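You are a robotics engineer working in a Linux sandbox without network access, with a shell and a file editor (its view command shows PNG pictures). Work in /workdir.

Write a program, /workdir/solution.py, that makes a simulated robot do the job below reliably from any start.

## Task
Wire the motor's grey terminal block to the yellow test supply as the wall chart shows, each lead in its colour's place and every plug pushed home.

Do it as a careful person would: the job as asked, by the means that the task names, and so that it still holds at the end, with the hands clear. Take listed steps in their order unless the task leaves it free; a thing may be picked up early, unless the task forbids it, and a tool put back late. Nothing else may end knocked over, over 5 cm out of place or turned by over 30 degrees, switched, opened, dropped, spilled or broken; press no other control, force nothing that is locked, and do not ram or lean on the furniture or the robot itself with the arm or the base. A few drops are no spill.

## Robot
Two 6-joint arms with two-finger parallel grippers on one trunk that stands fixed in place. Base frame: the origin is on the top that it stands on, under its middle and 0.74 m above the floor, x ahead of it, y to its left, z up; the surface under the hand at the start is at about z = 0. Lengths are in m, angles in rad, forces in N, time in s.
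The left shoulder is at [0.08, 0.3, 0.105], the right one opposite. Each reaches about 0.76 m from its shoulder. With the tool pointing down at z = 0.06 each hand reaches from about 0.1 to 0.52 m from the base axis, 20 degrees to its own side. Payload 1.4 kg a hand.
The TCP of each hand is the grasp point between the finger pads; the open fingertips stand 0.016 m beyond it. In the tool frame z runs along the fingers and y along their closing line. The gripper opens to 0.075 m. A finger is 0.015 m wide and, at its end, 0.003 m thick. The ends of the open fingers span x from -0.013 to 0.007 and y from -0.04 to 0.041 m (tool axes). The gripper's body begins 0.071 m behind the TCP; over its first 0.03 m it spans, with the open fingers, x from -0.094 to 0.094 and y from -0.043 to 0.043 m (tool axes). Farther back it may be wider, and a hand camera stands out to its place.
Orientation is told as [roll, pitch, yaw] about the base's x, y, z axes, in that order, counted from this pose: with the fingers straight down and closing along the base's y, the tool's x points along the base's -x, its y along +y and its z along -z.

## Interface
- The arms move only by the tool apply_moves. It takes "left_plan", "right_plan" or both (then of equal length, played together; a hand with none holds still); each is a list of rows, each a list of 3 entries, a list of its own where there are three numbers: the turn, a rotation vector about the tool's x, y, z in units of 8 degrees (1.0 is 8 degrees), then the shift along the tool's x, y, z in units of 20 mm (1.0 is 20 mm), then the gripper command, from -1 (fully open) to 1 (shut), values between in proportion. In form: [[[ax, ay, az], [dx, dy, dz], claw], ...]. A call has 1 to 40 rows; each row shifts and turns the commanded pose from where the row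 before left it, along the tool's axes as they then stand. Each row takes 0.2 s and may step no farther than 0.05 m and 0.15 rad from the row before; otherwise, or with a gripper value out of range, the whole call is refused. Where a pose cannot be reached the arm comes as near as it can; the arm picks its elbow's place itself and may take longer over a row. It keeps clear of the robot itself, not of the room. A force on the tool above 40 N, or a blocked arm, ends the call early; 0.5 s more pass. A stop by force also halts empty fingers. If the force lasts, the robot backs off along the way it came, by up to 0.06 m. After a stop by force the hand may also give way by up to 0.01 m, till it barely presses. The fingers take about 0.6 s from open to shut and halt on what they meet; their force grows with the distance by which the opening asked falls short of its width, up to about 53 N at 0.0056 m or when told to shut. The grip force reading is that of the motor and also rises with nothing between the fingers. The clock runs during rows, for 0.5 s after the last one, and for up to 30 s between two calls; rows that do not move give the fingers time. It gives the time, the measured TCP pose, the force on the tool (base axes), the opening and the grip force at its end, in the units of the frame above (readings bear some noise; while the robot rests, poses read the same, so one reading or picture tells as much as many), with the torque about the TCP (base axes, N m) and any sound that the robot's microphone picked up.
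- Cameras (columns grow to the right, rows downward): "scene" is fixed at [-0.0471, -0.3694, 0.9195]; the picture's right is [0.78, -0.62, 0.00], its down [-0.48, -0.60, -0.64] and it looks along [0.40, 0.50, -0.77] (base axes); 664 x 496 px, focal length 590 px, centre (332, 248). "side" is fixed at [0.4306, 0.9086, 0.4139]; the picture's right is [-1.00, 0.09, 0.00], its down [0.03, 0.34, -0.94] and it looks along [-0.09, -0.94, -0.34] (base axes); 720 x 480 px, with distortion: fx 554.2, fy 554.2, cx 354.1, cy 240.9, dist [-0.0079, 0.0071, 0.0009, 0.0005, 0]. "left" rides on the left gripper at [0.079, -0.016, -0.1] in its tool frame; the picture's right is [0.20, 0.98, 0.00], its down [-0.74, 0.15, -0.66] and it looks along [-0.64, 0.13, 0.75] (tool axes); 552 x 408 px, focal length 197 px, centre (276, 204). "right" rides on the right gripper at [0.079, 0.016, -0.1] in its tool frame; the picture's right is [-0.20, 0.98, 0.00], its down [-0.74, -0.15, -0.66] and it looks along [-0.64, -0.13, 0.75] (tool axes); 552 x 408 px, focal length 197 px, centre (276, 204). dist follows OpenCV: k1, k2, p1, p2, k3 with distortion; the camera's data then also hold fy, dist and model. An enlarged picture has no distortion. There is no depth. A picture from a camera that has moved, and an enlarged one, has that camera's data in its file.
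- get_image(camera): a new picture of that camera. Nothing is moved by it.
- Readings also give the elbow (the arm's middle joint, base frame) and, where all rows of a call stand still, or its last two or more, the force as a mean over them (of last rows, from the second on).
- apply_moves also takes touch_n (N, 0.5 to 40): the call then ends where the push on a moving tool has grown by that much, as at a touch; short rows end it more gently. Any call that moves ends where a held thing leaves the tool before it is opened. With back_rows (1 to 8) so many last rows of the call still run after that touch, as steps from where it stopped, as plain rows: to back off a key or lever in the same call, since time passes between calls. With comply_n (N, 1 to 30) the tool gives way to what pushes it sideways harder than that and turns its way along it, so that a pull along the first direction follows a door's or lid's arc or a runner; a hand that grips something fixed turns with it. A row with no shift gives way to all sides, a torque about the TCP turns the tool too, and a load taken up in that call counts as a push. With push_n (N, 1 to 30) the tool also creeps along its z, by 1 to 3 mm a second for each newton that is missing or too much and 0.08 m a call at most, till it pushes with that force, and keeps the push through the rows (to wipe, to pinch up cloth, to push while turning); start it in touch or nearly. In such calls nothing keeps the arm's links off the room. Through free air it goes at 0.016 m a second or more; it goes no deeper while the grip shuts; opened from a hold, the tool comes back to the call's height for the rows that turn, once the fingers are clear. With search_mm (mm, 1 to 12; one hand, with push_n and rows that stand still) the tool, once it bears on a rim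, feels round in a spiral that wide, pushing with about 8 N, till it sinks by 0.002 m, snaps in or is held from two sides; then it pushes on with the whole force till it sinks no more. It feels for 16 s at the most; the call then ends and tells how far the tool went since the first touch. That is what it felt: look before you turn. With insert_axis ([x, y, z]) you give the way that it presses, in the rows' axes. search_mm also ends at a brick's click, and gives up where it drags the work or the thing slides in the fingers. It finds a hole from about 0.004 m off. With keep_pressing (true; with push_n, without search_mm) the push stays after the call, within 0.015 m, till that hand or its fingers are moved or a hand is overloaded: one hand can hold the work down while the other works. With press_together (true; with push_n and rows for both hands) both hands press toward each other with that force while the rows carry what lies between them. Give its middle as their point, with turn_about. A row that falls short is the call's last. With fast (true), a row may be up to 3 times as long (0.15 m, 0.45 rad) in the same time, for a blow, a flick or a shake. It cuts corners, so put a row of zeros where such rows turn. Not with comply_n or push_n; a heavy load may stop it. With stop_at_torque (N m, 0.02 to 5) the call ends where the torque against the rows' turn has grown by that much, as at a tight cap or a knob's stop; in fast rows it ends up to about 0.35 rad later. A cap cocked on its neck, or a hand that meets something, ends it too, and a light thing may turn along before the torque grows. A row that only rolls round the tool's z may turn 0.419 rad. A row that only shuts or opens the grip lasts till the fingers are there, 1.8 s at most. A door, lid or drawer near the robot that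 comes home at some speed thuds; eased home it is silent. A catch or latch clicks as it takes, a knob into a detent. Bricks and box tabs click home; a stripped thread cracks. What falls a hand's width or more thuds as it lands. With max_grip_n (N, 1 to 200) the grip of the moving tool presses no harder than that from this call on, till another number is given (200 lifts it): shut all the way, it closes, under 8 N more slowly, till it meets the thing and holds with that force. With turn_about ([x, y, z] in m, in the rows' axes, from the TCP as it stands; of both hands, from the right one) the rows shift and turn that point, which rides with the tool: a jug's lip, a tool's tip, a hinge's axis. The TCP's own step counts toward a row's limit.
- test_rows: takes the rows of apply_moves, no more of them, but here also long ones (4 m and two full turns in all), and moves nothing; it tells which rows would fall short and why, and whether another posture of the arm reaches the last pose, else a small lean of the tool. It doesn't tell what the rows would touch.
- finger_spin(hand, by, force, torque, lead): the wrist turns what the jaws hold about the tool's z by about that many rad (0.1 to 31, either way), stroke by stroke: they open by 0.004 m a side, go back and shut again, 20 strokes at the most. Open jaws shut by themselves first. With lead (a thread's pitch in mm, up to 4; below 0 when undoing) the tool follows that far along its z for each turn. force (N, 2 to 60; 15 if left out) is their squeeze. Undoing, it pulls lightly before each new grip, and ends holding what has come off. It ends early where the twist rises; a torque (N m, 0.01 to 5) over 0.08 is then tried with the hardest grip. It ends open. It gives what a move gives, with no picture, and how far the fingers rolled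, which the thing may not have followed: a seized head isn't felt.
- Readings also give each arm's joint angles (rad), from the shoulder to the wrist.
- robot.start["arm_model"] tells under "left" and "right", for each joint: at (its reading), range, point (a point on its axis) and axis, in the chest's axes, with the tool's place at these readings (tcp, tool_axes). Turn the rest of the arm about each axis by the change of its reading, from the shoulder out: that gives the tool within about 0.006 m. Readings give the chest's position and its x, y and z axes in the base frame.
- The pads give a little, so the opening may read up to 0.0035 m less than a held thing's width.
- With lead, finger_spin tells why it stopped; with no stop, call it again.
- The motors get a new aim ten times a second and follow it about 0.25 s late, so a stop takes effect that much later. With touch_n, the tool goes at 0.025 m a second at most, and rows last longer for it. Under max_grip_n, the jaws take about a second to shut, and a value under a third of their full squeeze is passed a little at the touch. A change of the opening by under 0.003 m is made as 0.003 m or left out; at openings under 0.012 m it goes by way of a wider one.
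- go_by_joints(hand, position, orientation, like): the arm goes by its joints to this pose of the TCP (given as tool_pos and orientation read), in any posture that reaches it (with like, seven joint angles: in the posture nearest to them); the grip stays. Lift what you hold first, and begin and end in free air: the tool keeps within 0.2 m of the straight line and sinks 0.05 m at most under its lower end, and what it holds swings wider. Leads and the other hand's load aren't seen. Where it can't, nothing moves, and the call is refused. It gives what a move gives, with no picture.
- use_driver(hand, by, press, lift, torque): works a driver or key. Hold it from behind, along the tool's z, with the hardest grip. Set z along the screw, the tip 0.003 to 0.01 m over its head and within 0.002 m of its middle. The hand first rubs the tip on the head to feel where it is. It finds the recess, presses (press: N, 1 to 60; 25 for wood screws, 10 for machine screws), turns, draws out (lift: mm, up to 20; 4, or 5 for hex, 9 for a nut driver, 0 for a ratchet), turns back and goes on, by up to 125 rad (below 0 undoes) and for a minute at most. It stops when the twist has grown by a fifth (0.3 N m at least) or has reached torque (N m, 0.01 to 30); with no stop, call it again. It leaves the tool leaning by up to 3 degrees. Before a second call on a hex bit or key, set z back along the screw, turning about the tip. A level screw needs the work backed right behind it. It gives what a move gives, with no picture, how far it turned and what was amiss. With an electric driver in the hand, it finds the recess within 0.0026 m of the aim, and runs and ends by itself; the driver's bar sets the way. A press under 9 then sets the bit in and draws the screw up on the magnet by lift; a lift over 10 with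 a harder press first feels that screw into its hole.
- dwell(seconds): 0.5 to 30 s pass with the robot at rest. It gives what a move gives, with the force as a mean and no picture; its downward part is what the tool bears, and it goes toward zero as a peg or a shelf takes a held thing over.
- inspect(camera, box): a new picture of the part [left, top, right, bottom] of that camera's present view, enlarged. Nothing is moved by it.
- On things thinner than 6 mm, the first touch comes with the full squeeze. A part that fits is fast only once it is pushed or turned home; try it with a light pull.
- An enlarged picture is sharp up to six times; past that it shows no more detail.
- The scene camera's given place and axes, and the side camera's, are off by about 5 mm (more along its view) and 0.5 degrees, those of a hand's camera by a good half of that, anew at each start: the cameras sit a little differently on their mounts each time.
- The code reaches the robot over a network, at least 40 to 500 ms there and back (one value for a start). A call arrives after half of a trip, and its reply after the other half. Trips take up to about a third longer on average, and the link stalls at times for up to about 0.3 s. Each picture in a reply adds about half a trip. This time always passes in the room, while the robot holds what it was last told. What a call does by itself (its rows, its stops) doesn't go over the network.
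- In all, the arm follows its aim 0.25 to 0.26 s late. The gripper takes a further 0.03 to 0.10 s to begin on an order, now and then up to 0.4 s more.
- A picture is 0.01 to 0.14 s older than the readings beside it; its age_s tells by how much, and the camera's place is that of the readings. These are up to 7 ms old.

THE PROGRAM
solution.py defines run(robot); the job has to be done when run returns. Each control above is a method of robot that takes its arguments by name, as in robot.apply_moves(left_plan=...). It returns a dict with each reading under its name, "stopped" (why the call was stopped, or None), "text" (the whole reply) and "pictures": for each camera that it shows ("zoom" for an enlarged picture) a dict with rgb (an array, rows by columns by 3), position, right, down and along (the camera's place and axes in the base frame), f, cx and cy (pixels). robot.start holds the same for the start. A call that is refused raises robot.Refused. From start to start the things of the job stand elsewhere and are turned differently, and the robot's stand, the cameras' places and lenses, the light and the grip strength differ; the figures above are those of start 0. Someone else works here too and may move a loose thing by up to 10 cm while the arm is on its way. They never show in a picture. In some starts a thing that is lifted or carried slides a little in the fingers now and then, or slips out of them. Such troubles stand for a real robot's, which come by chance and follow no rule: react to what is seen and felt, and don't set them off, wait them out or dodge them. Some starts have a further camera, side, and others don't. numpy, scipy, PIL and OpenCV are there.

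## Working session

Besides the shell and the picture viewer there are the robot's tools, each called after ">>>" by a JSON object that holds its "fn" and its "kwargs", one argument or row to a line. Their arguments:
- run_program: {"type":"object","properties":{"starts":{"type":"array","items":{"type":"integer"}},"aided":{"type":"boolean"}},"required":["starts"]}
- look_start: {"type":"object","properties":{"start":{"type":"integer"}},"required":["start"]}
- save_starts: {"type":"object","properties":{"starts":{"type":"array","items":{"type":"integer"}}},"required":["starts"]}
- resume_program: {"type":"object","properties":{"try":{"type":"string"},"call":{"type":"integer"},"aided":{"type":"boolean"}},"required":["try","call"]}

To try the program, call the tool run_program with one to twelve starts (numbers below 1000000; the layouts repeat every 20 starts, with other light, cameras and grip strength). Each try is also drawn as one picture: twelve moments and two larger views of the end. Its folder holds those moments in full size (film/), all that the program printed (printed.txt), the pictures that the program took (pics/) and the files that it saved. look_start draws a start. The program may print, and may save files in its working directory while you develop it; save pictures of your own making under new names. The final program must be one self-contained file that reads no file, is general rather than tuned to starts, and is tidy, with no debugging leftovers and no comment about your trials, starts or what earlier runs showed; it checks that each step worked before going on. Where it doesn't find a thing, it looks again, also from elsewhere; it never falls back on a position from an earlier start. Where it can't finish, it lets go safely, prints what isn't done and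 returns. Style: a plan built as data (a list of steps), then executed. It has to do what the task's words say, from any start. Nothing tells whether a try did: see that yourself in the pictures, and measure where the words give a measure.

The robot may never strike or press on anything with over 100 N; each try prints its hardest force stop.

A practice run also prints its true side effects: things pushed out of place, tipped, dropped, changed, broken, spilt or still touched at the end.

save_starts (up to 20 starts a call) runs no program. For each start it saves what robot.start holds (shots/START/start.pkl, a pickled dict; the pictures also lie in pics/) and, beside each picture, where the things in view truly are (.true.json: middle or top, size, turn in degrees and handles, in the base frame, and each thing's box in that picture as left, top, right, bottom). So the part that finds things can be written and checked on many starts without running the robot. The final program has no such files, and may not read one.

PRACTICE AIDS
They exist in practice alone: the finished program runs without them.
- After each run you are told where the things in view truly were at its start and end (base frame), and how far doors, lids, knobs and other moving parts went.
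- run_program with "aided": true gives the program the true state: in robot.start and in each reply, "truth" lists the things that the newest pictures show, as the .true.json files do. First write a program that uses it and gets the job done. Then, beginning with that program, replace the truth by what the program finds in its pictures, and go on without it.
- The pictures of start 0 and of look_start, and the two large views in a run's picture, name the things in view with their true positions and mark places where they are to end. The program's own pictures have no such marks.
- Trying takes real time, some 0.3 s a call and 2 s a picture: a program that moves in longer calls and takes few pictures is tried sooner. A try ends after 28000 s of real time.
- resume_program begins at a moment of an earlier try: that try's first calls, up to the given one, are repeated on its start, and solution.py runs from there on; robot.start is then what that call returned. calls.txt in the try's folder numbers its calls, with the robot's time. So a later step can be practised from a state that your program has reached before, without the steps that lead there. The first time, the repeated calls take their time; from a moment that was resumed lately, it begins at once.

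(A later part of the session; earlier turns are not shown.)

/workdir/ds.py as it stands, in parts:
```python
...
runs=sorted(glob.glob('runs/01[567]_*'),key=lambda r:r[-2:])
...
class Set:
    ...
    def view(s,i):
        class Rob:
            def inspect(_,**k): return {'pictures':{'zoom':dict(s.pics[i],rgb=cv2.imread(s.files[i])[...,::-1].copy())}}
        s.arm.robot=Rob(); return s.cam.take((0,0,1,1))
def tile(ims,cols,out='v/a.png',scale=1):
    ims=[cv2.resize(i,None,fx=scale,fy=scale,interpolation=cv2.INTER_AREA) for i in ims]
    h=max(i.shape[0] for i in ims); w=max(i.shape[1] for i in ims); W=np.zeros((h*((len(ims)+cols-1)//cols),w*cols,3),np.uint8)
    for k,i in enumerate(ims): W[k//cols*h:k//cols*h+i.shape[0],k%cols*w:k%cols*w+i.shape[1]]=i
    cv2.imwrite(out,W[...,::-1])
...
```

```bash
cd /workdir; cat src/c_view.py src/d_plug.py src/e_bench.py
```

```text
# ---------------------------------------------------------------------------- pictures

WIDTH, HEIGHT = 552, 408
WIDE_BOX = (138, 20, 414, 224)
FINGERTIPS = np.array([[0.007, -0.039, 0.014], [0.007, 0.039, 0.014]])


class View:
    """A picture and the place and axes (right, down, along) of its camera."""

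    def __init__(self, picture):
        self.rgb, self.focal = picture['rgb'], picture['f']
        self.centre = np.array([picture['cx'], picture['cy']]) - 0.5
        self.place = np.array(picture['position'])
        self.axes = stack(picture['right'], picture['down'], picture['along'])
        self.read = self.joints = None

    def project(self, points):
        local = (points - self.place) @ self.axes
        return self.centre + self.focal * local[..., :2] / np.maximum(local[..., 2:], 1e-3)

    def slopes(self, pixels):
        return (pixels - self.centre) / self.focal

    def rays(self, pixels):
        slopes = self.slopes(pixels)
        return unit(stack(slopes[..., 0], slopes[..., 1], 1.0) @ self.axes.T)

    def at_height(self, pixels, height):
        rays = self.rays(pixels)
        return self.place + rays * (height - self.place[2]) / np.minimum(rays[..., 2:], -1e-3)

    def scale(self, point):
        """Pixels to the metre at this point."""
        return self.focal / ((point - self.place) @ self.axes[:, 2])


def sample(image, pixels, outside=0.0):
    """The image's values at pixels of any shape."""
    flat = np.asarray(pixels, np.float32).reshape(-1, 2)
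    padded = np.pad(flat, ((0, 1024 - len(flat) % 1024), (0, 0))).reshape(-1, 1024, 2)
    values = cv2.remap(image, padded, None, cv2.INTER_LINEAR, borderValue=(outside,) * 4)
    return values.reshape(-1, *image.shape[2:])[:len(flat)].reshape(pixels.shape[:-1] + image.shape[2:])


def blur(image, sigma):
    return cv2.GaussianBlur(image.astype(np.float32), (0, 0), sigma)


class Camera:
    """The camera on a hand."""

    def __init__(self, arm):
        self.arm = arm
        self.whole = View(arm.reply['pictures'][arm.hand])
        place, axes = arm.read_pose()
        self.nominal = (self.whole.place - place) @ axes, axes.T @ self.whole.axes
        self.errors = np.zeros(6)

    def mount(self, errors=None):
        """The camera's place and axes in the tool frame."""
        errors = self.errors if errors is None else errors
        return self.nominal[0] + errors[:3], self.nominal[1] @ from_vector(errors[3:])

    def pose(self, q, errors=None):
        place, axes = self.arm.forward(q)
        offset, turned = self.mount(errors)
        return place + apply(axes, offset), axes @ turned

    def take(self, box):
        view = View(self.arm.robot.inspect(camera=self.arm.hand, box=[int(v) for v in box])['pictures']['zoom'])
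        axes = view.axes @ self.nominal[1].T
        view.read = self.arm.inverse(view.place - axes @ self.nominal[0], axes)
        view.joints = view.read + self.arm.error(view.read)
        view.place, view.axes = self.pose(view.joints)
        return view

    def zoom(self, point, half_height):
        """An enlarged picture around a point."""
        self.whole.place, self.whole.axes = self.pose(self.arm.joints())
        half = np.clip(half_height * self.whole.scale(point), HEIGHT / 12, HEIGHT / 2)
        half = np.array([half * WIDTH / HEIGHT, half])
        middle = np.clip(self.whole.project(point), half, np.array([WIDTH, HEIGHT]) - half)
        return self.take(np.round(np.r_[middle - half, middle + half]))


def dark_spots(view, height, radius):
    """The middles of the dark round spots of about this radius on a level surface."""
    grey = blur(view.rgb[..., :2].mean(2), 0.6)
    size = int(4 * radius * view.focal / (view.place[2] - height)) | 1
    ground = cv2.morphologyEx(grey, cv2.MORPH_CLOSE, np.ones((size, size), np.uint8))
    spots = []
    for limit in (0.55, 0.7, 0.85):
        for outline in cv2.findContours(np.uint8(grey < limit * ground), cv2.RETR_LIST, cv2.CHAIN_APPROX_NONE)[0]:
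            if len(outline) < 14:
                continue
            points = view.at_height(outline[:, 0].astype(float), height)
            weights = np.linalg.lstsq(stack(2 * points[:, 0], 2 * points[:, 1], 1.0),
                                      dot(points[:, :2], points[:, :2]), rcond=None)[0]
            middle = np.r_[weights[:2], height]
            radii = np.linalg.norm(points - middle, axis=1)
            if not 0.7 < radii.mean() / radius < 1.3 or radii.std() > 0.04 * radius + 0.35 / view.scale(middle):
                continue
            circle = radii.mean() * level(np.linspace(0, 2 * np.pi, 24, endpoint=False))
            hole, dark, around = (sample(grey, view.project(middle + k * circle)) for k in (0.1, 0.7, 1.4))
            if np.percentile(around, 20) > 1.2 * max(np.percentile(dark, 80), 1.1 * hole.mean()) and all(
                    np.linalg.norm(middle - spot) > radius for spot in spots):
                spots.append(middle)
    return np.array(spots).reshape(-1, 3)


def fingertips(views):
    """The picture slopes of the two open fingertips, which alone stay dark in all views."""
    grey = blur(np.percentile([view.rgb.mean(2) for view in views], 85, axis=0), 0.7)
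    tips = []
    for left, right in ((0, WIDTH // 2), (WIDTH // 2, WIDTH)):
        part = grey[HEIGHT // 2:, left:right]
        limit = (np.percentile(part, 2) + np.median(part)) / 2
        count, labels, stats, _ = cv2.connectedComponentsWithStats(np.uint8(part < limit))
        if count < 2:
            raise Trouble('the fingertips are not seen')
        rows, columns = np.nonzero(labels == 1 + np.argmax(stats[1:, cv2.CC_STAT_AREA]))
        tips.append([left + columns[rows <= rows.min() + 2].mean(), HEIGHT // 2 + rows.min() - 0.5])
    return views[0].slopes(np.array(tips))


# ---------------------------------------------------------------------------- colours and plugs

COLOURS = ('brown', 'blue', 'black', 'green')


def tints(rgb):
    """The logarithms of green over red, of green over blue, and of the brightness."""
    red, green, blue = np.log(np.moveaxis(blur(rgb, 0.8), -1, 0) + 6)
    return stack(green - red, green - blue, (red + green + blue) / 3)


def ramp(value, low, high):
    return np.clip((value - low) / (high - low), 0, 1).astype(np.float32)


def paint(view, white, scale):
    """For each colour of lead, and for wood, how surely each pixel shows it (0 to 1)."""
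    a, b, light = np.moveaxis(tints(view.rgb) - np.r_[white, 0].astype(np.float32), -1, 0)
    size = int(0.024 * scale) | 1
    dark = cv2.morphologyEx(light, cv2.MORPH_CLOSE, np.ones((size, size), np.uint8)) - light
    return {
        'brown': np.minimum(ramp(-a - 0.5 * b, 0.02, 0.1), ramp(-a, 0.1, 0.28)),
        'blue': ramp(-b, 0.08, 0.42),
        'green': np.minimum(ramp(a, 0.25, 0.55), ramp(b, 0.1, 0.3)),
        'black': np.minimum(ramp(dark - 2.5 * (a + b), -0.1, 0.4) * ramp(dark, 0.15, 0.4),
                            ramp(np.hypot(a, b), 0.28, 0.16)),
        'wood': np.min([ramp(-a - 0.5 * b, 0.08, 0.02), ramp(b, 0.15, 0.3), ramp(b, 0.95, 0.8), ramp(a, 0.05, -0.03)], 0)}


# ---------------------------------------------------------------------------- the bench

class Row:
    """Evenly spaced sockets or holes, counted from the left. The pose is x, y, z and heading."""

    def __init__(self, count, pitch, top, radius):
        self.count, self.pitch, self.top, self.radius = count, pitch, top, radius
        self.pose = None

    def points(self, pose=None):
        pose = self.pose if pose is None else pose
        return pose[:3] + np.outer(self.pitch * (np.arange(self.count) - (self.count - 1) / 2), level(pose[3]))

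    def solid(self, length, before, behind):
        """The box around the row: so long, and reaching so far to the robot and away from it."""
        middle = self.pose[:3] + level(self.pose[3] + np.pi / 2) * (behind - before) / 2
        return Solid(middle, self.pose[3], length, before + behind, self.pose[2])


class Solid:
    """An upright box that stands on the bench."""

    def __init__(self, middle, angle, length, width, top):
        self.middle, self.axes = np.r_[middle[:2], top / 2], turn(2, angle)
        self.half = np.array([length, width, top]) / 2

    def distance(self, points):
        beyond = np.abs((points - self.middle) @ self.axes) - self.half
        return np.linalg.norm(np.maximum(beyond, 0), axis=-1) + np.minimum(beyond.max(-1), 0)

    def hides(self, eye, points):
        """Whether the box lies between the eye and each of the points."""
        start, way = (eye - self.middle) @ self.axes, (points - eye) @ self.axes + 1e-9
        near, far = (-self.half - start) / way, (self.half - start) / way
        enter, leave = np.minimum(near, far).max(-1), np.maximum(near, far).min(-1)
        return (enter < leave) & (enter < 1) & (leave > 0)


class Bench:
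    """What stands fixed around the arm."""

    def __init__(self, arm):
        self.supply = Row(3, SOCKET_PITCH, SUPPLY_TOP, DISC_RADIUS)
        self.block = Row(5, SOCKET_PITCH, BLOCK_TOP, DISC_RADIUS)
        self.racks = []
        self.plugged = {}
        self.robot = [Solid(arm.base, 0, 0.07, 0.07, 0.16), Solid(np.zeros(3), 0, 0.09, 0.09, 0.3),
                      Solid(arm.base * [1, -1, 1], 0, 0.2, 0.2, 0.45)]

    def rows(self):
        return [row for row in (self.supply, self.block, *self.racks) if row.pose is not None]

    def socket(self, name):
        return np.vstack([self.supply.points(), self.block.points()])[SOCKETS.index(name)]

    def white(self, views):
        """The tint that the grey block's top has in these views."""
        top = self.block.points()[:, None] + 0.013 * level(np.arange(8) * np.pi / 4)
        values = np.concatenate([sample(tints(view.rgb), view.project(top), np.nan) for view in views]).reshape(-1, 3)
        return np.median(values[values[:, 2] < np.log(235), :2], axis=0)

    def boxes(self):
        """The supply, the block, the motor, the wall and the rear of the neighbouring workplace."""
        solids = []
        if self.supply.pose is not None:
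            solids.append(self.supply.solid(0.147, 0.045, 0.04))
        if self.block.pose is not None:
            middle, angle = self.block.pose[:3], self.block.pose[3]
            ahead = level(angle + np.pi / 2)
            solids += [self.block.solid(0.23, 0.045, 0.04),
                       Solid(middle + 0.15 * ahead, angle, 0.2, 0.16, 0.135),
                       Solid(middle + 0.37 * ahead, angle, 2.0, 0.2, 1.0),
                       Solid(middle + 0.17 * ahead + 0.54 * level(angle), angle, 0.6, 0.2, 0.3)]
        return solids

    def solids(self):
        plugs = [Solid(self.socket(name), 0, 0.014, 0.014, self.socket(name)[2] + BODY_LENGTH)
                 for name in self.plugged]
        racks = [rack.solid(RACK_LENGTH, RACK_WIDTH / 2, RACK_WIDTH / 2) for rack in self.racks]
        return self.robot + self.boxes() + racks + plugs

    def clearance(self, points):
        """The least distance of each set of points from the solids."""
        return np.min([solid.distance(points).min(-1) for solid in self.solids()], axis=0)
```

```bash
cd /workdir; cat src/f_job.py src/z_data.py harness.py ds.py t6.py
```

```text
# ---------------------------------------------------------------------------- looking around

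SURVEY_BOXES = ((38, 0, 276, 176), (276, 0, 514, 176))


class Worker:
    """An arm with its camera: moves clear of things, looks, and calibrates itself."""

    def __init__(self, robot, hand):
        self.arm = Arm(robot, hand)
        self.camera = Camera(self.arm)
        self.bench = Bench(self.arm)
        self.sightings = []
        self.tips = self.white = None
        self.arm.jump(self.arm.joints())

    def room(self, q, opening=None):
        """The hand's distance from the solids and from a layer of loose things on the bench."""
        points = self.arm.outline(q, self.arm.opening if opening is None else opening)
        return np.minimum(self.bench.clearance(points), points[..., 2].min(-1) - 0.04)

    def travel(self, goal, step=0.04):
        """Go to the goal through free air, arching over what is in the way."""
        arm, start = self.arm, self.arm.aim
        share = np.linspace(0, 1, 13)[:, None]
        wanted = min(0.03, self.room(start) - 0.002, self.room(goal) - 0.002)
        arch = np.minimum(1, 4 * np.minimum(share, 1 - share))
        best = None
        for rise, outward in sorted(product((0, 0.08, 0.16, 0.3), (0, 0.15, 0.3)), key=sum):
            way = start + share * (goal - start) - arch * np.array([0, rise, outward, 0, 0, 0])
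            lack = max(wanted - self.room(way).min(), 0) + max(-arm.margin(way).min(), 0)
            if best is None or lack < best[0] - 1e-4:
                best = lack, way
        arm.play(arm.through(*best[1][3::3], step=step) + [goal])

    def viewpoints(self, target, distance, rows=(70, 120)):
        """Joints from which the target shows in the free part of the picture, and the lines of sight."""
        roll, pitch, swing, row = grid(np.radians(np.arange(-90, 91, 22.5)), np.radians(np.arange(-60, 31, 10)),
                                       np.radians([-20, 0, 20]), rows)
        offset, turned = self.camera.mount()
        slopes = self.camera.whole.slopes(stack(WIDTH / 2, row))
        sight = unit(stack(slopes[:, 0], slopes[:, 1], 1.0)) @ turned.T
        axes = turn(2, heading(target - self.arm.base)) @ turn(1, pitch) @ turn(0, swing) @ turn(2, roll) @ HANG
        q = self.arm.inverse(target - apply(axes, offset + distance * sight), axes)
        sights = apply(axes, sight)
        usable = (self.arm.margin(q) > 0.08) & (sights[:, 2] < -0.65)
        usable[usable] = self.room(q[usable]) > 0.02
        return q[usable], sights[usable]

    def look_at(self, target, distance, sight=-UP, square=0.0):
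        """Bring the camera to see the target, as nearly along this line of sight as it can.

        With square, the picture's width is also kept across the bench. Tells whether it got there.
        """
        for stretch in (1, 1.25, 1.5, 2):
            q, sights = self.viewpoints(target, distance * stretch)
            if len(q):
                cost = (np.linalg.norm(sights - sight, axis=1) + 0.15 * np.linalg.norm(q - self.arm.aim, axis=1)
                        + square * np.abs(self.camera.pose(q)[1][:, 0, 0]))
                try:
                    self.travel(q[np.argmin(cost)])
                except Trouble:
                    return False
                return True
        return False

    def find_row(self, row, guesses):
        """Look at the guessed places until the whole row of sockets is seen."""
        for guess in guesses:
            for aside in (0, 0.4, -0.4):
                if not self.look_at(np.r_[guess[:2], row.top], 0.22, unit(np.array([0.5, aside, -1])), square=2):
                    break
                view = self.camera.take((96, 0, 456, 266))
                points = dark_spots(view, row.top, row.radius)
                around = points[:, None] + 0.012 * level(np.arange(12) * np.pi / 6)
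                _, green, blue = np.moveaxis(sample(blur(view.rgb, 1), view.project(around)), -1, 0)
                yellow = np.sum(blue < 0.6 * green, axis=1) >= 3
                points = points[yellow == (row is self.bench.supply)]
                gaps = np.linalg.norm(points[:, None] - points, axis=2)
                points = points[(np.abs(gaps - row.pitch) < 0.25 * row.pitch).any(1)]
                if not len(points):
                    continue
                points, guess = points[np.argsort(-points[:, 1])], points.mean(0)
                steps = np.diff(points, axis=0)
                if len(points) == row.count and np.abs(steps - steps.mean(0)).max() < 0.2 * row.pitch:
                    row.pose = np.r_[guess, heading(steps.mean(0))]
                    return
        raise Trouble('the sockets are not found')

    def sight_rows(self, view):
        """Note the known sockets and holes that the view shows."""
        for row in self.bench.rows():
            for spot in dark_spots(view, row.top, row.radius):
                misses = np.linalg.norm(row.points() - spot, axis=1)
                if misses.min() < 0.35 * row.pitch:
                    self.sightings.append((row, np.argmin(misses), view.read, view.slopes(view.project(spot))))

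    def adjust(self):
        """Fit the joints' errors, the camera's mount and the rows to all sightings."""
        arm, camera, rows = self.arm, self.camera, self.bench.rows()
        owners, places, reads, slopes = zip(*self.sightings)
        firsts = np.cumsum([0] + [row.count for row in rows])
        index = [firsts[rows.index(row)] + place for row, place in zip(owners, places)]
        reads, slopes = np.array(reads), np.array(slopes)
        spread = np.r_[0.002, [0.05] * 5, [0.01] * 4, [0.003] * 3, [0.006] * 3]
        usual = np.r_[USUAL_ERRORS, np.zeros(6)]
        before = np.array([row.pose for row in rows])
        before[:, 2] = [row.top for row in rows]

        def misses(x):
            poses = x[16:].reshape(-1, 4)
            points = np.vstack([row.points(pose) for row, pose in zip(rows, poses)])[index]
            place, axes = camera.pose(reads + arm.error(reads, x[:10]), x[10:16])
            local = np.einsum('ni,nij->nj', points - place, axes)
            parts = [(local[:, :2] - slopes * local[:, 2:]) / 0.0006, (x[:16] - usual) / spread,
                     (poses - before) / [0.05, 0.05, 0.0004, 0.3]]
            if self.tips is not None:
                offset, turned = camera.mount(x[10:16])
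                local = (FINGERTIPS - offset) @ turned
                parts.append((local[:, :2] - self.tips * local[:, 2:]) / 0.0003)
            return np.concatenate([part.ravel() for part in parts])

        guess = np.r_[arm.errors, camera.errors, before.ravel()]
        x = least_squares(misses, guess, loss='soft_l1', f_scale=2, x_scale=0.01).x
        asked = arm.aim - arm.error(arm.aim - arm.error(arm.aim))
        arm.errors, camera.errors = x[:10], x[10:16]
        arm.aim = asked + arm.error(asked)
        for row, pose in zip(rows, x[16:].reshape(-1, 4)):
            row.pose = pose
        return 0.0006 * np.median(np.abs(misses(x)[:slopes.size]))

    def calibrate(self):
        """See the sockets from many postures, and the fingertips with them."""
        targets = [self.bench.socket(name) for name in ('N', 'F2', 'B2')]
        options = np.vstack([self.viewpoints(target, distance, rows=(100,))[0]
                             for target in targets for distance in (0.18, 0.25)])
        chosen = [self.arm.aim]
        for _ in range(12):
            gaps = np.linalg.norm((options[:, None] - np.array(chosen)) * [2, 1, 1, 1, 1, 0.5], axis=2)
            chosen.append(options[np.argmax(gaps.min(1))])
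        views, left = [], chosen[1:]
        while left:
            self.travel(left.pop(np.argmin([np.abs(q - self.arm.aim).max() for q in left])))
            views.append(self.camera.take(WIDE_BOX))
            self.sight_rows(views[-1])
            if len(self.sightings) > 4:
                self.adjust()
        self.tips = fingertips(views)
        self.white = self.bench.white(views)
        if len(self.sightings) < 15 or self.adjust() > 0.0015:
            raise Trouble('the pictures of the sockets do not agree')

    def survey_poses(self, ground):
        """A few postures from which all these points on the bench are seen well."""
        arm = self.arm
        yaw, out, high, pitch, roll = grid(np.radians(np.arange(-135, 136, 15)), np.arange(0.1, 0.5, 0.08),
                                           (0.14, 0.2), np.radians([-45, -25, 0, 20]), np.radians([-80, 0, 80]))
        q = arm.inverse(arm.base + out[:, None] * level(yaw) + np.outer(high, UP),
                        turn(2, yaw) @ turn(1, pitch) @ turn(2, roll) @ HANG)
        q = q[arm.margin(q) > 0.08]
        q = q[self.room(q, 0) > 0.035]
        place, axes = self.camera.pose(q)
        way = ground - place[:, None]
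        local = way @ axes
        pixels = self.camera.whole.centre + self.camera.whole.focal * local[..., :2] / np.maximum(local[..., 2:], 1e-3)
        seen = (np.abs(pixels - [276, 88]) < [225, 78]).all(-1) & (local[..., 2] > 0)
        for solid in self.bench.robot + self.bench.boxes():
            seen &= ~solid.hides(place[:, None], ground)
        quality = seen * np.clip((-unit(way)[..., 2] - 0.5) / 0.25, 0, 1) * np.clip((0.45 - local[..., 2]) / 0.12, 0, 1)
        poses, covered = [], np.zeros(len(ground))
        while True:
            gains = np.maximum(quality - covered, 0).sum(1)
            if gains.max() < 0.015 * len(ground):
                return sorted(poses, key=lambda joints: joints[0])
            poses.append(q[np.argmax(gains)])
            covered = np.maximum(covered, quality[np.argmax(gains)])


def locate_supply(robot):
    """Roughly where the scene camera shows yellow things on the bench, the largest first."""
    view = View(robot.start['pictures']['scene'])
    hue, saturation, value = cv2.split(cv2.cvtColor(cv2.GaussianBlur(view.rgb, (0, 0), 1), cv2.COLOR_RGB2HSV))
    yellow = np.uint8((hue >= 17) & (hue <= 35) & (saturation > 150) & (value > 60))
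    _, _, stats, middles = cv2.connectedComponentsWithStats(cv2.morphologyEx(yellow, cv2.MORPH_OPEN, np.ones((5, 5))))
    points = view.at_height(middles[1:][np.argsort(-stats[1:, cv2.CC_STAT_AREA])], 0.7 * SUPPLY_TOP)
    return [point for point in points if 0.2 < point[0] < 0.6 and abs(point[1]) < 0.8]


def park(arm):
    """Draw the hand back and up, turned to its own side."""
    yaw = 0.7 * arm.side
    arm.jump(arm.inverse(arm.base + 0.22 * level(yaw) + 0.2 * UP, turn(2, yaw) @ turn(1, -0.4) @ HANG))


import sys; sys.path.insert(0,'/workdir')
import harness, pickle, time
def run(robot):
    robot=harness.Logged(robot)
    try: collect(robot)
    except Exception:
        import traceback; robot.say(traceback.format_exc())
def collect(robot):
    say=robot.say
    g=locate_supply(robot); say(g)
    park(Arm(robot,'right'))
    w=Worker(robot,'left'); b=w.bench
    w.find_row(b.supply,g); say(b.supply.pose)
    w.find_row(b.block,[b.supply.pose[:3]+0.245*level(b.supply.pose[3])]); say(b.block.pose)
    w.calibrate(); say(len(w.sightings),w.adjust(),np.degrees(w.arm.errors[:6]),w.arm.errors[6:],w.camera.errors,b.supply.pose,b.block.pose)
    x,y=grid(np.arange(-0.38,0.06,0.025),np.arange(-0.38,0.36,0.025))
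    ground=(b.supply.pose[:3]+b.block.pose[:3])/2*[1,1,0]+stack(x,y,0.005)
    ground=ground[b.clearance(ground[:,None])>0.01]
    t=time.process_time(); poses=w.survey_poses(ground); say(len(poses),time.process_time()-t)
    w.arm.grip(0); out=[]; plugs=[]
    def keep(tag,v): out.append((tag,robot.pics-1,v.place,v.axes,robot.last.get('truth')))
    for q in poses:
        w.travel(q)
        for box in SURVEY_BOXES:
            keep('survey',w.camera.take(box))
            for t in robot.last['truth']:
                if 'plug' in t['name'] and all(np.linalg.norm(np.array(t['centre'])-p['centre'])>0.005 for p in plugs): plugs.append(t)
    plugs.sort(key=lambda t:-heading(np.array(t['centre'])-w.arm.base))
    for t in plugs:
        p=np.array(t['centre']); a=heading(p-w.arm.base)
        for s in (-1,1):
            try:
                if w.look_at(p,0.2,unit(-UP+0.35*s*level(a+np.pi/2))): keep(t,w.camera.zoom(p,0.055))
            except Trouble: pass
    touches=[]; A=w.arm
    for p,roll in ((b.socket('N')+[-0.03,0.02,0],0),(b.socket('F2')+[-0.03,0.02,0],0.8),(np.r_[b.socket('F1')[:2],0]+[-0.12,0,0],-0.8),(np.array([0.2,0.13,0]),0)):
        if p[2]==0 and (b.clearance(p[None])<0.04 or any(np.linalg.norm(p-t['centre'])<0.05 for t in plugs) or abs(p[1]-b.supply.pose[1]+0.36)<0.06): continue
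        R=turn(2,heading(p-A.base))@turn(2,roll)@HANG
        q=A.inverse(p+UP*0.026,R)
        if A.margin(q)<0.03: continue
        try:
            w.travel(A.shifted(q,UP*0.07)); A.settle(q); A.play(A.line(q,-UP*0.02,step=0.004)+[A.shifted(q,-UP*0.02)])
            touches.append((p,A.inverse(*A.read_pose()))); say('touch',p,A.pose()[0][2]-p[2],A.reading('ft_force'))
            A.play(A.line(A.aim,UP*0.09))
        except Trouble as e: say(e)
    S_=[(0 if r is b.supply else 1,k,rd,sl) for r,k,rd,sl in w.sightings]
    pickle.dump((S_,touches,w.camera.nominal),open('cal.pkl','wb'))
    pickle.dump((out,w.arm.errors,w.camera.errors,b.supply.pose,b.block.pose,w.tips),open('data.pkl','wb'))
"""dev only: log every call, replay logs"""
import pickle, time, glob, json, os, sys, traceback
import numpy as np
np.set_printoptions(precision=4,suppress=True,linewidth=170)
class Logged:
    def __init__(s,robot):
        s._r=robot; s.start=robot.start; s.Refused=robot.Refused; s._f=open('calls.pkl','wb'); s.n=0; s.t=robot.start['t']; s.truth={}
        s.txt=open('dev.txt','w'); pickle.dump(('start',{},robot.start),s._f); s.pics=0; s.last=robot.start
    def say(s,*a): print('[%d t%.0f p%d]'%(s.n,s.t,s.pics),*a,file=s.txt,flush=True)
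    def __getattr__(s,name):
        def call(**kw):
            s.n+=1
            try: r=getattr(s._r,name)(**kw)
            except s.Refused as e:
                s.say('REFUSED',name,e); raise
            s.t=r.get('t',s.t); slim=dict(r); s.last=r
            if r.get('pictures'):
                slim['pictures']={k:{a:b for a,b in v.items() if a!='rgb'} for k,v in r['pictures'].items()}; s.pics+=1
            pickle.dump((name,kw,slim),s._f); s._f.flush()
            extra=[l for l in r.get('text','').split('\n') if l and not l.startswith(('t:','left_','right_','chest','left joints','right joints'))]
            if extra and name!='inspect': s.say('  !',name,extra)
            return r
        return call
def load(run):
    out=[]
    with open(run+'/calls.pkl','rb') as f:
        while True:
            try: out.append(pickle.load(f))
            except EOFError: return out
def pic_files(run,calls):
    fs=sorted(glob.glob(run+'/pics/*_zoom.png'),key=lambda p:int(os.path.basename(p).split('_')[0]))
    n=sum(c[0]=='inspect' for c in calls)
    return fs[len(fs)-n:]
class Replay:
    class Refused(Exception): pass
    def __init__(s,run):
        s.calls=load(run); s.start=s.calls[0][2]; s.n=0; s.files=pic_files(run,s.calls); s.pics=0; s.t=0
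    def say(s,*a): print('[%d t%.0f p%d]'%(s.n,s.t,s.pics),*a)
    def __getattr__(s,name):
        def call(**kw):
            import cv2
            s.n+=1; nm,k,r=s.calls[s.n]; assert nm==name,(s.n,nm,name)
            if name=='inspect':
                r=dict(r); r['pictures']={'zoom':dict(r['pictures']['zoom'],rgb=cv2.imread(s.files[s.pics])[...,::-1].copy())}; s.pics+=1
            s.t=r.get('t',s.t); s.last=r
            return r
        return call
"""offline data set: views with recalibrated poses"""
import harness, numpy as np, pickle, glob, cv2, os
from solution import *
import t3
runs=sorted(glob.glob('runs/01[567]_*'),key=lambda r:r[-2:])
class R_: pass
class Set:
    def __init__(s,run):
        s.run=run; calls=harness.load(run); s.files=harness.pic_files(run,calls); s.pics=[c[2]['pictures']['zoom'] for c in calls if c[0]=='inspect']
        s.out=pickle.load(open(run+'/data.pkl','rb'))[0]
        if not os.path.exists(run+'/x.npy'): np.save(run+'/x.npy',t3.fit(run,1,[.007,.039,.014],(.055,.040,.0003),sag0=np.array([.02,0,.03,.01]),sagsd=0.01)[0])
        x=np.load(run+'/x.npy'); r=R_(); r.start=calls[0][2]; s.arm=Arm(r,'left'); s.cam=Camera(s.arm); s.bench=Bench(s.arm)
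        s.arm.errors=x[:10]; s.cam.errors=x[10:16]; s.bench.supply.pose=x[16:20]; s.bench.block.pose=x[20:24]
        s.survey=[o[1] for o in s.out if o[0]=='survey']; s.close={}
        for o in s.out:
            if o[0]!='survey': s.close.setdefault(tuple(o[0]['centre']),[o[0],[]])[1].append(o[1])
        s.close=list(s.close.values()); s.calib=list(range(s.survey[0]-12,s.survey[0]))
    def view(s,i):
        class Rob:
            def inspect(_,**k): return {'pictures':{'zoom':dict(s.pics[i],rgb=cv2.imread(s.files[i])[...,::-1].copy())}}
        s.arm.robot=Rob(); return s.cam.take((0,0,1,1))
def tile(ims,cols,out='v/a.png',scale=1):
    ims=[cv2.resize(i,None,fx=scale,fy=scale,interpolation=cv2.INTER_AREA) for i in ims]
    h=max(i.shape[0] for i in ims); w=max(i.shape[1] for i in ims); W=np.zeros((h*((len(ims)+cols-1)//cols),w*cols,3),np.uint8)
    for k,i in enumerate(ims): W[k//cols*h:k//cols*h+i.shape[0],k%cols*w:k%cols*w+i.shape[1]]=i
    cv2.imwrite(out,W[...,::-1])
if __name__=='__main__':
    ims=[]
    for run in runs:
        d=Set(run); row=[d.view(ix[0]).rgb[40:-40,110:-110] for t,ix in d.close]
        ims+=row+[np.zeros_like(row[0])]*(8-len(row))
    tile(ims,8,scale=0.5)
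from ds import *
import sys
COL={'brown':(255,110,0),'blue':(40,80,255),'green':(0,255,0),'black':(255,0,255),'wood':(160,160,60)}
def show(m):
    return np.uint8(np.clip(sum(m[k][...,None]*np.array(c) for k,c in COL.items()),0,255))
if __name__=='__main__':
  ims=[]
  for run in runs:
    d=Set(run); white=d.bench.white([d.view(i) for i in d.calib])
    vs=[d.view(i) for i in d.survey]; ms=[paint(v,white,v.focal/0.27) for v in vs]
    k=np.argsort([-(m['black'].sum()*0+ (m['green'].sum()+m['blue'].sum())) for m in ms])[[0,2]]
    for j in k: ims+=[vs[j].rgb,show(ms[j])]
    t,ix=[c for c in d.close if 'black' in c[0]['name']][0]; v=d.view(ix[1]); ims+=[v.rgb,show(paint(v,white,v.focal/0.2))]
  tile(ims,6,scale=0.5)
```

```bash
cd /workdir; ls shots | head -30; ls shots/0 shots/0/pics; cat t3.py | head -50; python3 - <<'E'
import cv2,numpy as np,glob
ims=[cv2.imread(glob.glob(f'shots/{i}/pics/*scene.png')[0]) for i in (0,1,2,3,4,10)]
W=np.vstack([np.hstack(ims[:3]),np.hstack(ims[3:])]); cv2.imwrite('v/a.png',W); print(W.shape)
E
```

```text
0
1
10
11
12
13
14
15
16
17
18
19
2
3
4
5
6
7
8
9
shots/0:
pics
start.pkl

shots/0/pics:
000_left.json
000_left.png
000_left.true.json
000_right.json
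000_right.png
000_right.true.json
000_scene.json
000_scene.png
000_scene.true.json
000_side.json
000_side.png
000_side.true.json
import harness, numpy as np, pickle, glob, sys
from solution import *
runs=sorted(glob.glob('runs/01[567]_*'),key=lambda r:r[-2:])
class R_: pass
def fit(run,usetips,tip,top,usetouch=None,sag0=np.zeros(4),sagsd=0.03):
    S,touches,nom=pickle.load(open(run+'/cal.pkl','rb')); out,ae,ce,sp,bp,tips=pickle.load(open(run+'/data.pkl','rb'))
    r=R_(); r.start=harness.load(run)[0][2]; arm=Arm(r,'left'); cam=Camera(arm); b=Bench(arm)
    idx=[k+3*o for o,k,_,_ in S]; reads=np.array([s[2] for s in S]); sl=np.array([s[3] for s in S])
    spread=np.r_[0.002,[0.05]*5,[sagsd]*4,[0.003]*3,[0.006]*3]; x0=np.r_[np.zeros(6),sag0,np.zeros(6)]
    FT=np.array([[tip[0],-tip[1],tip[2]],tip])
    def m(x):
        P=np.vstack([b.supply.points(x[16:20]),b.block.points(x[20:24])])[idx]
        pl,ax=cam.pose(reads+arm.error(reads,x[:10]),x[10:16]); l=np.einsum('ni,nij->nj',P-pl,ax)
        parts=[((l[:,:2]-sl*l[:,2:])/0.0005).ravel(),(x[:16]-x0)/spread,[(x[18]-top[0])/top[2],(x[22]-top[1])/top[2]]]
        if usetips:
            o,t=cam.mount(x[10:16]); l=(FT-o)@t; parts.append(((l[:,:2]-tips*l[:,2:])/0.0003).ravel())
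        return np.concatenate(parts)
    x=least_squares(m,np.r_[ae,ce,sp,bp],loss='soft_l1',f_scale=2,x_scale=0.01).x
    o,t=cam.mount(x[10:16]); ry=np.c_[tips,[1,1]]@t.T; tp=o+ry*((np.array([-tip[1],tip[1]])-o[1])/ry[:,1])[:,None]
    tz=[]
    for k,(p,rd) in enumerate(touches):
        z=arm.forward(rd+arm.error(rd,x[:10]))[0][2]; tz.append(z-(0 if p[2]==0 else x[18] if p[2]>0.046 else x[22]))
    return x,tp,np.array(tz),np.sqrt(np.mean(m(x)[:sl.size]**2))*.5
if __name__=='__main__':
  for ut,top in ((0,(.0547,.0387,.003)),(1,(.0547,.0387,.003))):
    A=[]
    for run in runs:
        x,tp,tz,rms=fit(run,ut,[.007,.039,.016],top); A.append(np.r_[x[:16],x[18],x[22],tp.mean(0),tp[1]-tp[0]])
        print(run[-2:],'rms %.2f'%rms,'sag',x[6:10].round(3),'cam',(x[10:13]*1e3).round(1),'tops',(x[[18,22]]*1e3).round(1),'tip',(tp.mean(0)*1e3).round(1),'touch',(tz*1e3).round(1))
    print(np.mean(A,0),'\n',np.std(A,0))
(992, 1992, 3)
```

View /workdir/v/a.png

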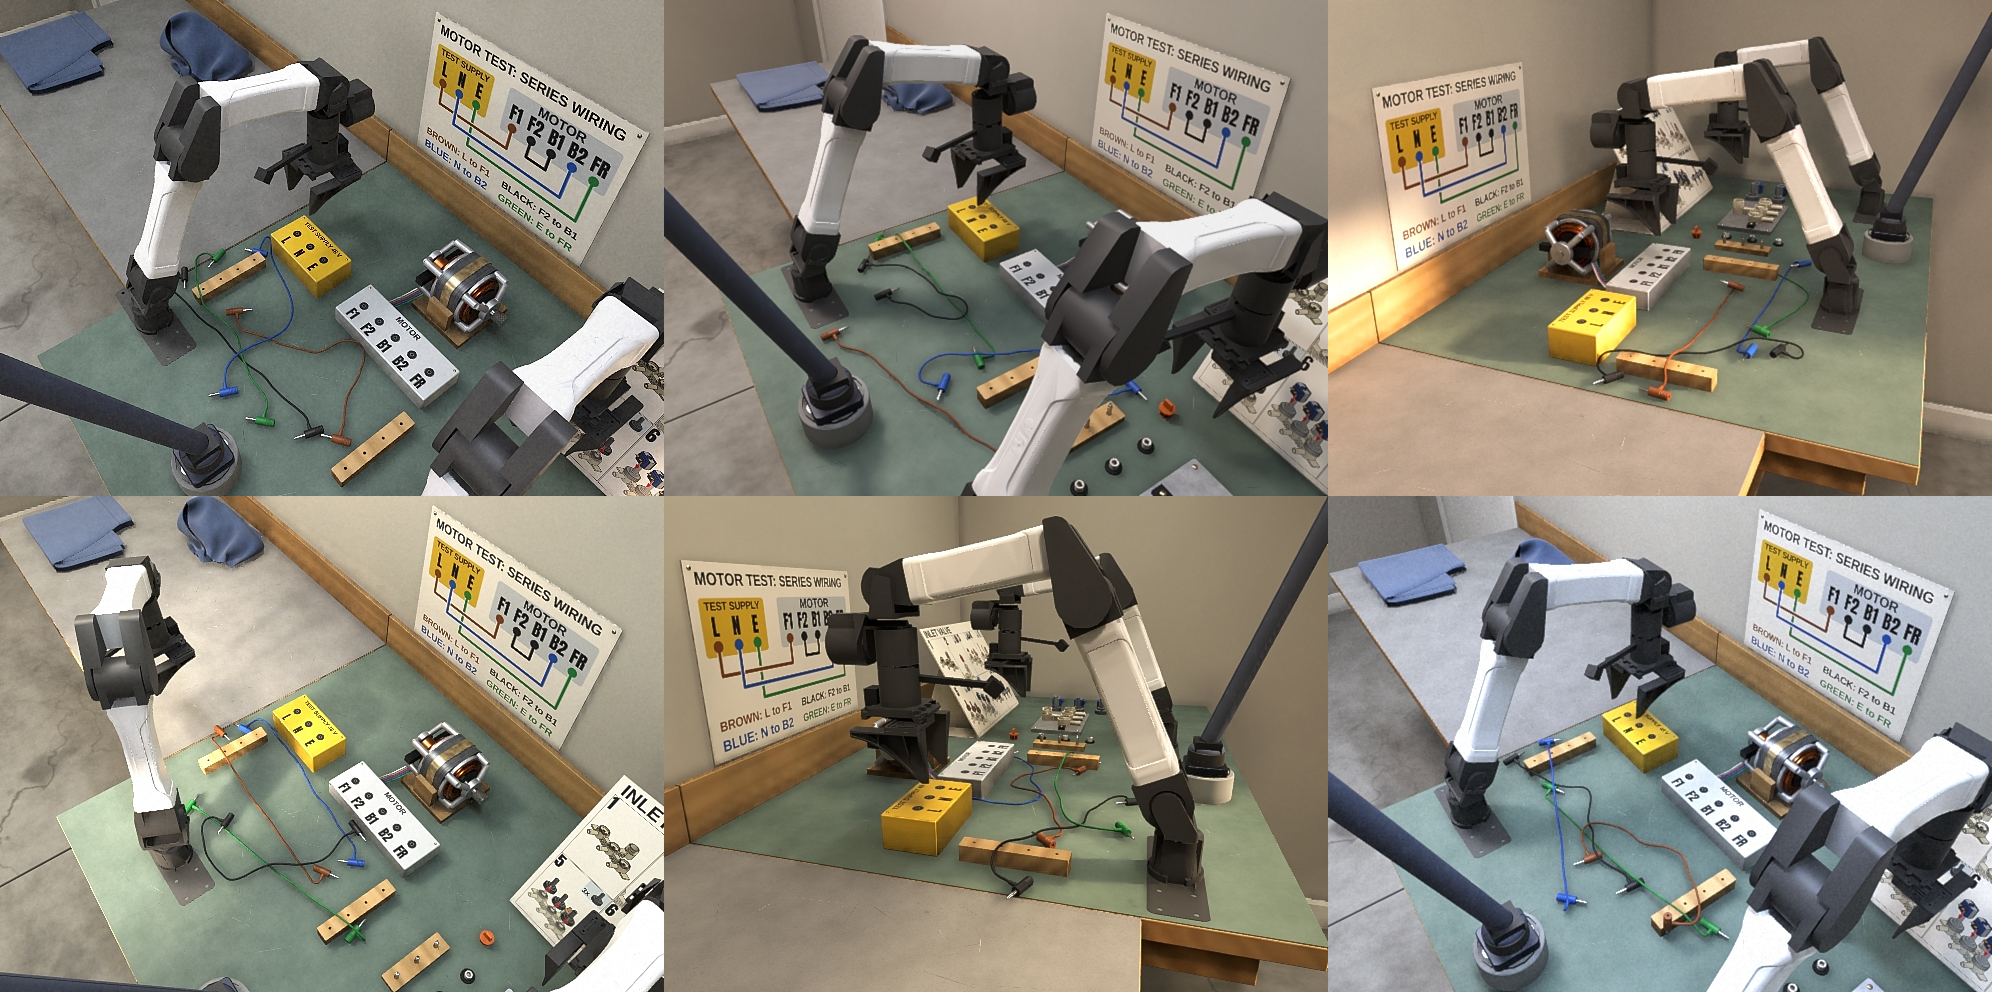

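```bash
cd /workdir; ls runs; ls runs/012_start1 runs/009_start1 | head -40; for r in 009_start1 012_start1; do for f in runs/$r/*.py; do echo "== $f"; cat $f | head -120; done; done
```

```text
002_start3
003_start0
004_start0
004_start1
004_start2
004_start3
005_start1
006_start1
007_start1
008_start0
008_start1
009_start1
010_start1
011_start1
012_start1
015_start21
015_start24
016_start20
016_start22
016_start23
016_start25
016_start26
016_start27
016_start28
016_start29
runs/009_start1:
calls.txt
dev.txt
film
film.png
log.pkl
pics
printed.txt
solution.py

runs/012_start1:
calls.txt
dev.txt
film
film.png
log.pkl
pics
printed.txt
solution.py
== runs/009_start1/solution.py
import sys; sys.path.insert(0,'/workdir')
from lib import *
K=np.array([0,0,1.])
def run(robot):
    A=Dev(robot,'left',np.radians([-0.5,0.1,1.3,-1.1,0.4,0.9]))
    def at(G,R,z=0.0045,x=-0.003): return G-R@[x,0,z]
    for C,byaw,pyaw,sg,S in (((0.173,0.21),-87,3,-1,(0.4124,0.1132-0.042,0.0362)),((0.237,-0.008),-13,77,1,(0.4124,0.3146-0.084,0.052))):
        d=lambda y:np.array([np.cos(np.radians(y)),np.sin(np.radians(y)),0])
        G=np.r_[C,0.0065]-d(byaw)*0.0045-d(pyaw)*0.0185
        R=down(np.radians(pyaw if sg<0 else pyaw-180))
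        A.jump(at(G+K*0.06,R),R); A.grip(0.026); A.pic([184,70,368,206],'above')
        A.settle(at(G+K*0.02,R),R); A.pic([208,110,346,212],'near')
        A.path([(at(G-K*0.015,R),R)],'touch',touch_n=5)
        A.grip(0.0,max_grip_n=6)
        A.path([(at(G+K*0.08,R),R)],'lift'); A.pic([230,130,322,198],'lifted')
        u=np.array([0,1.,0]); W=np.array([0.29,0.325,0]); L=0.043
        def tool(tau): return down(-sg*np.pi/2,-sg*np.radians(tau))
        def Gof(b,gap=0): b=np.radians(b); return W-u*(L*np.cos(b)+0.002+gap)+K*(0.005+L*np.sin(b))
        R=tool(45); G=Gof(45,0.008)
        A.jump(at(G+K*0.05,R),R)
        A.path([(at(G,R),R)],'low',hold=2); z=A.look('scene',G); A.near(z)
        end=sg*12
        for b,tau in ((45,45),(60,45),(75,35),(85,20),(95,end+5)):
            G=Gof(b); R=tool(tau)
            A.path([(at(G,R),R)],'piv',step=0.005); A.say('   lag',((A.true()[0]-at(G,R))*1000).round(1)); A.near(A.pic([230,130,322,198],'piv'))
        A.grip(0,max_grip_n=200)
        A.path([(at(G-u*0.02+K*0.05,R),R)],'off');  z=A.look('scene',G-u*0.02+K*0.04); A.near(z); A.pic([230,120,322,188],'off')
        R=down(np.radians(-45),np.radians(-12)); S=np.array(S)
        A.jump(at(S+K*(L+0.03),R),R); A.pic([138,10,414,214],'hover'); A.pic([230,110,322,178],'hover')
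        A.settle(at(S+K*(L+0.008),R),R); A.pic([230,110,322,178],'hover'); A.near(A.look('scene',S+K*.02,0.04))
        if sg<0:
            R=down(); A.jump([0.25,0.15,0.1],R); A.jump([0.25,0.15,0.06],R); A.grip(0.03); A.jump([0.25,0.15,0.1],R)
== runs/012_start1/solution.py
import sys; sys.path.insert(0,'/workdir')
from lib import *
K=np.array([0,0,1.])
KP=np.array([80,80,80,10,10,10.])
def jac(q,h,pt):
    p0,R0_=fk(q,h); J=np.zeros((3,6))
    for i in range(6):
        d=np.zeros(6); d[i]=1e-5; p,R=fk(q+d,h); J[:,i]=(p+R@pt-p0-R0_@pt)/1e-5
    return J
def run(robot):
    A=Dev(robot,'left',np.radians([-0.5,0.1,1.3,-1.1,0.4,0.9])); A.g=1
    A.last=robot.dwell(seconds=0.5); A.show('start')
    A.cmd=A.toread(np.array([0.4097,0.2333,0.1068]),down(np.radians(-45),np.radians(-12)))
    p,R=np.array([0.4097,0.2333,0.1068]),down(np.radians(-45),np.radians(-12))
    def pics():
        A.near(A.pic([230,110,322,178])); robot.inspect(camera='scene',box=[290,170,380,238])
    c=A.pic([230,110,322,178])['pictures']['zoom']
    d=onplane(c,[313,250],0.052)-onplane(c,[302,262],0.052); A.say(d)
    p=A.true()[0]+d
    A.settle(p+K*0.001,R); pics()
    for dz in (0.003,0.006,0.009,0.012):
        A.path([(p-K*dz,R)],'down',hold=2); A.near(A.pic([230,110,322,178]))
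    pics()
    q=ik(*A.true(),'left'); pt=R.T@(-K*0.04)
    J=jac(q,'left',pt)
    for F in (5,8,11,14,17,20,24,28,10,0,-4,0):
        qq=ik(*A.true(),'left') if F else ik(*A.true(),'left')
        qq=q+np.linalg.pinv(J)@np.array([0,0,A.true()[0][2]-fk(q,'left')[0][2]])*0
        t=fk(ik(np.r_[p[:2],A.true()[0][2]],R,'left')+J.T@(-K*F)/KP,'left')
        A.path([t],'push%d'%F,hold=2); A.near(A.pic([230,110,322,178]))
    pics()
    A.grip(0.025); pics()
    p,R=A.true()
    A.path([(p+K*0.03,R)],'up'); pics()
```

```bash
cd /workdir; python3 - <<'E'
from ds import *
ims=[]
for run in runs[:5]:
    d=Set(run); row=[d.view(ix[0]).rgb[40:-40,110:-110] for t,ix in d.close]
    ims+=row+[np.zeros_like(row[0])]*(8-len(row))
tile(ims,8,scale=0.6)
print(d.close[0][0])
E
```

```text
{'name': 'black plug', 'centre': [0.249, 0.403, 0.007], 'size': [0.022, 0.013, 0.049], 'yaw': -20.0, 'tilt': 90, 'foot_top_z': [0.0, 0.014]}
```

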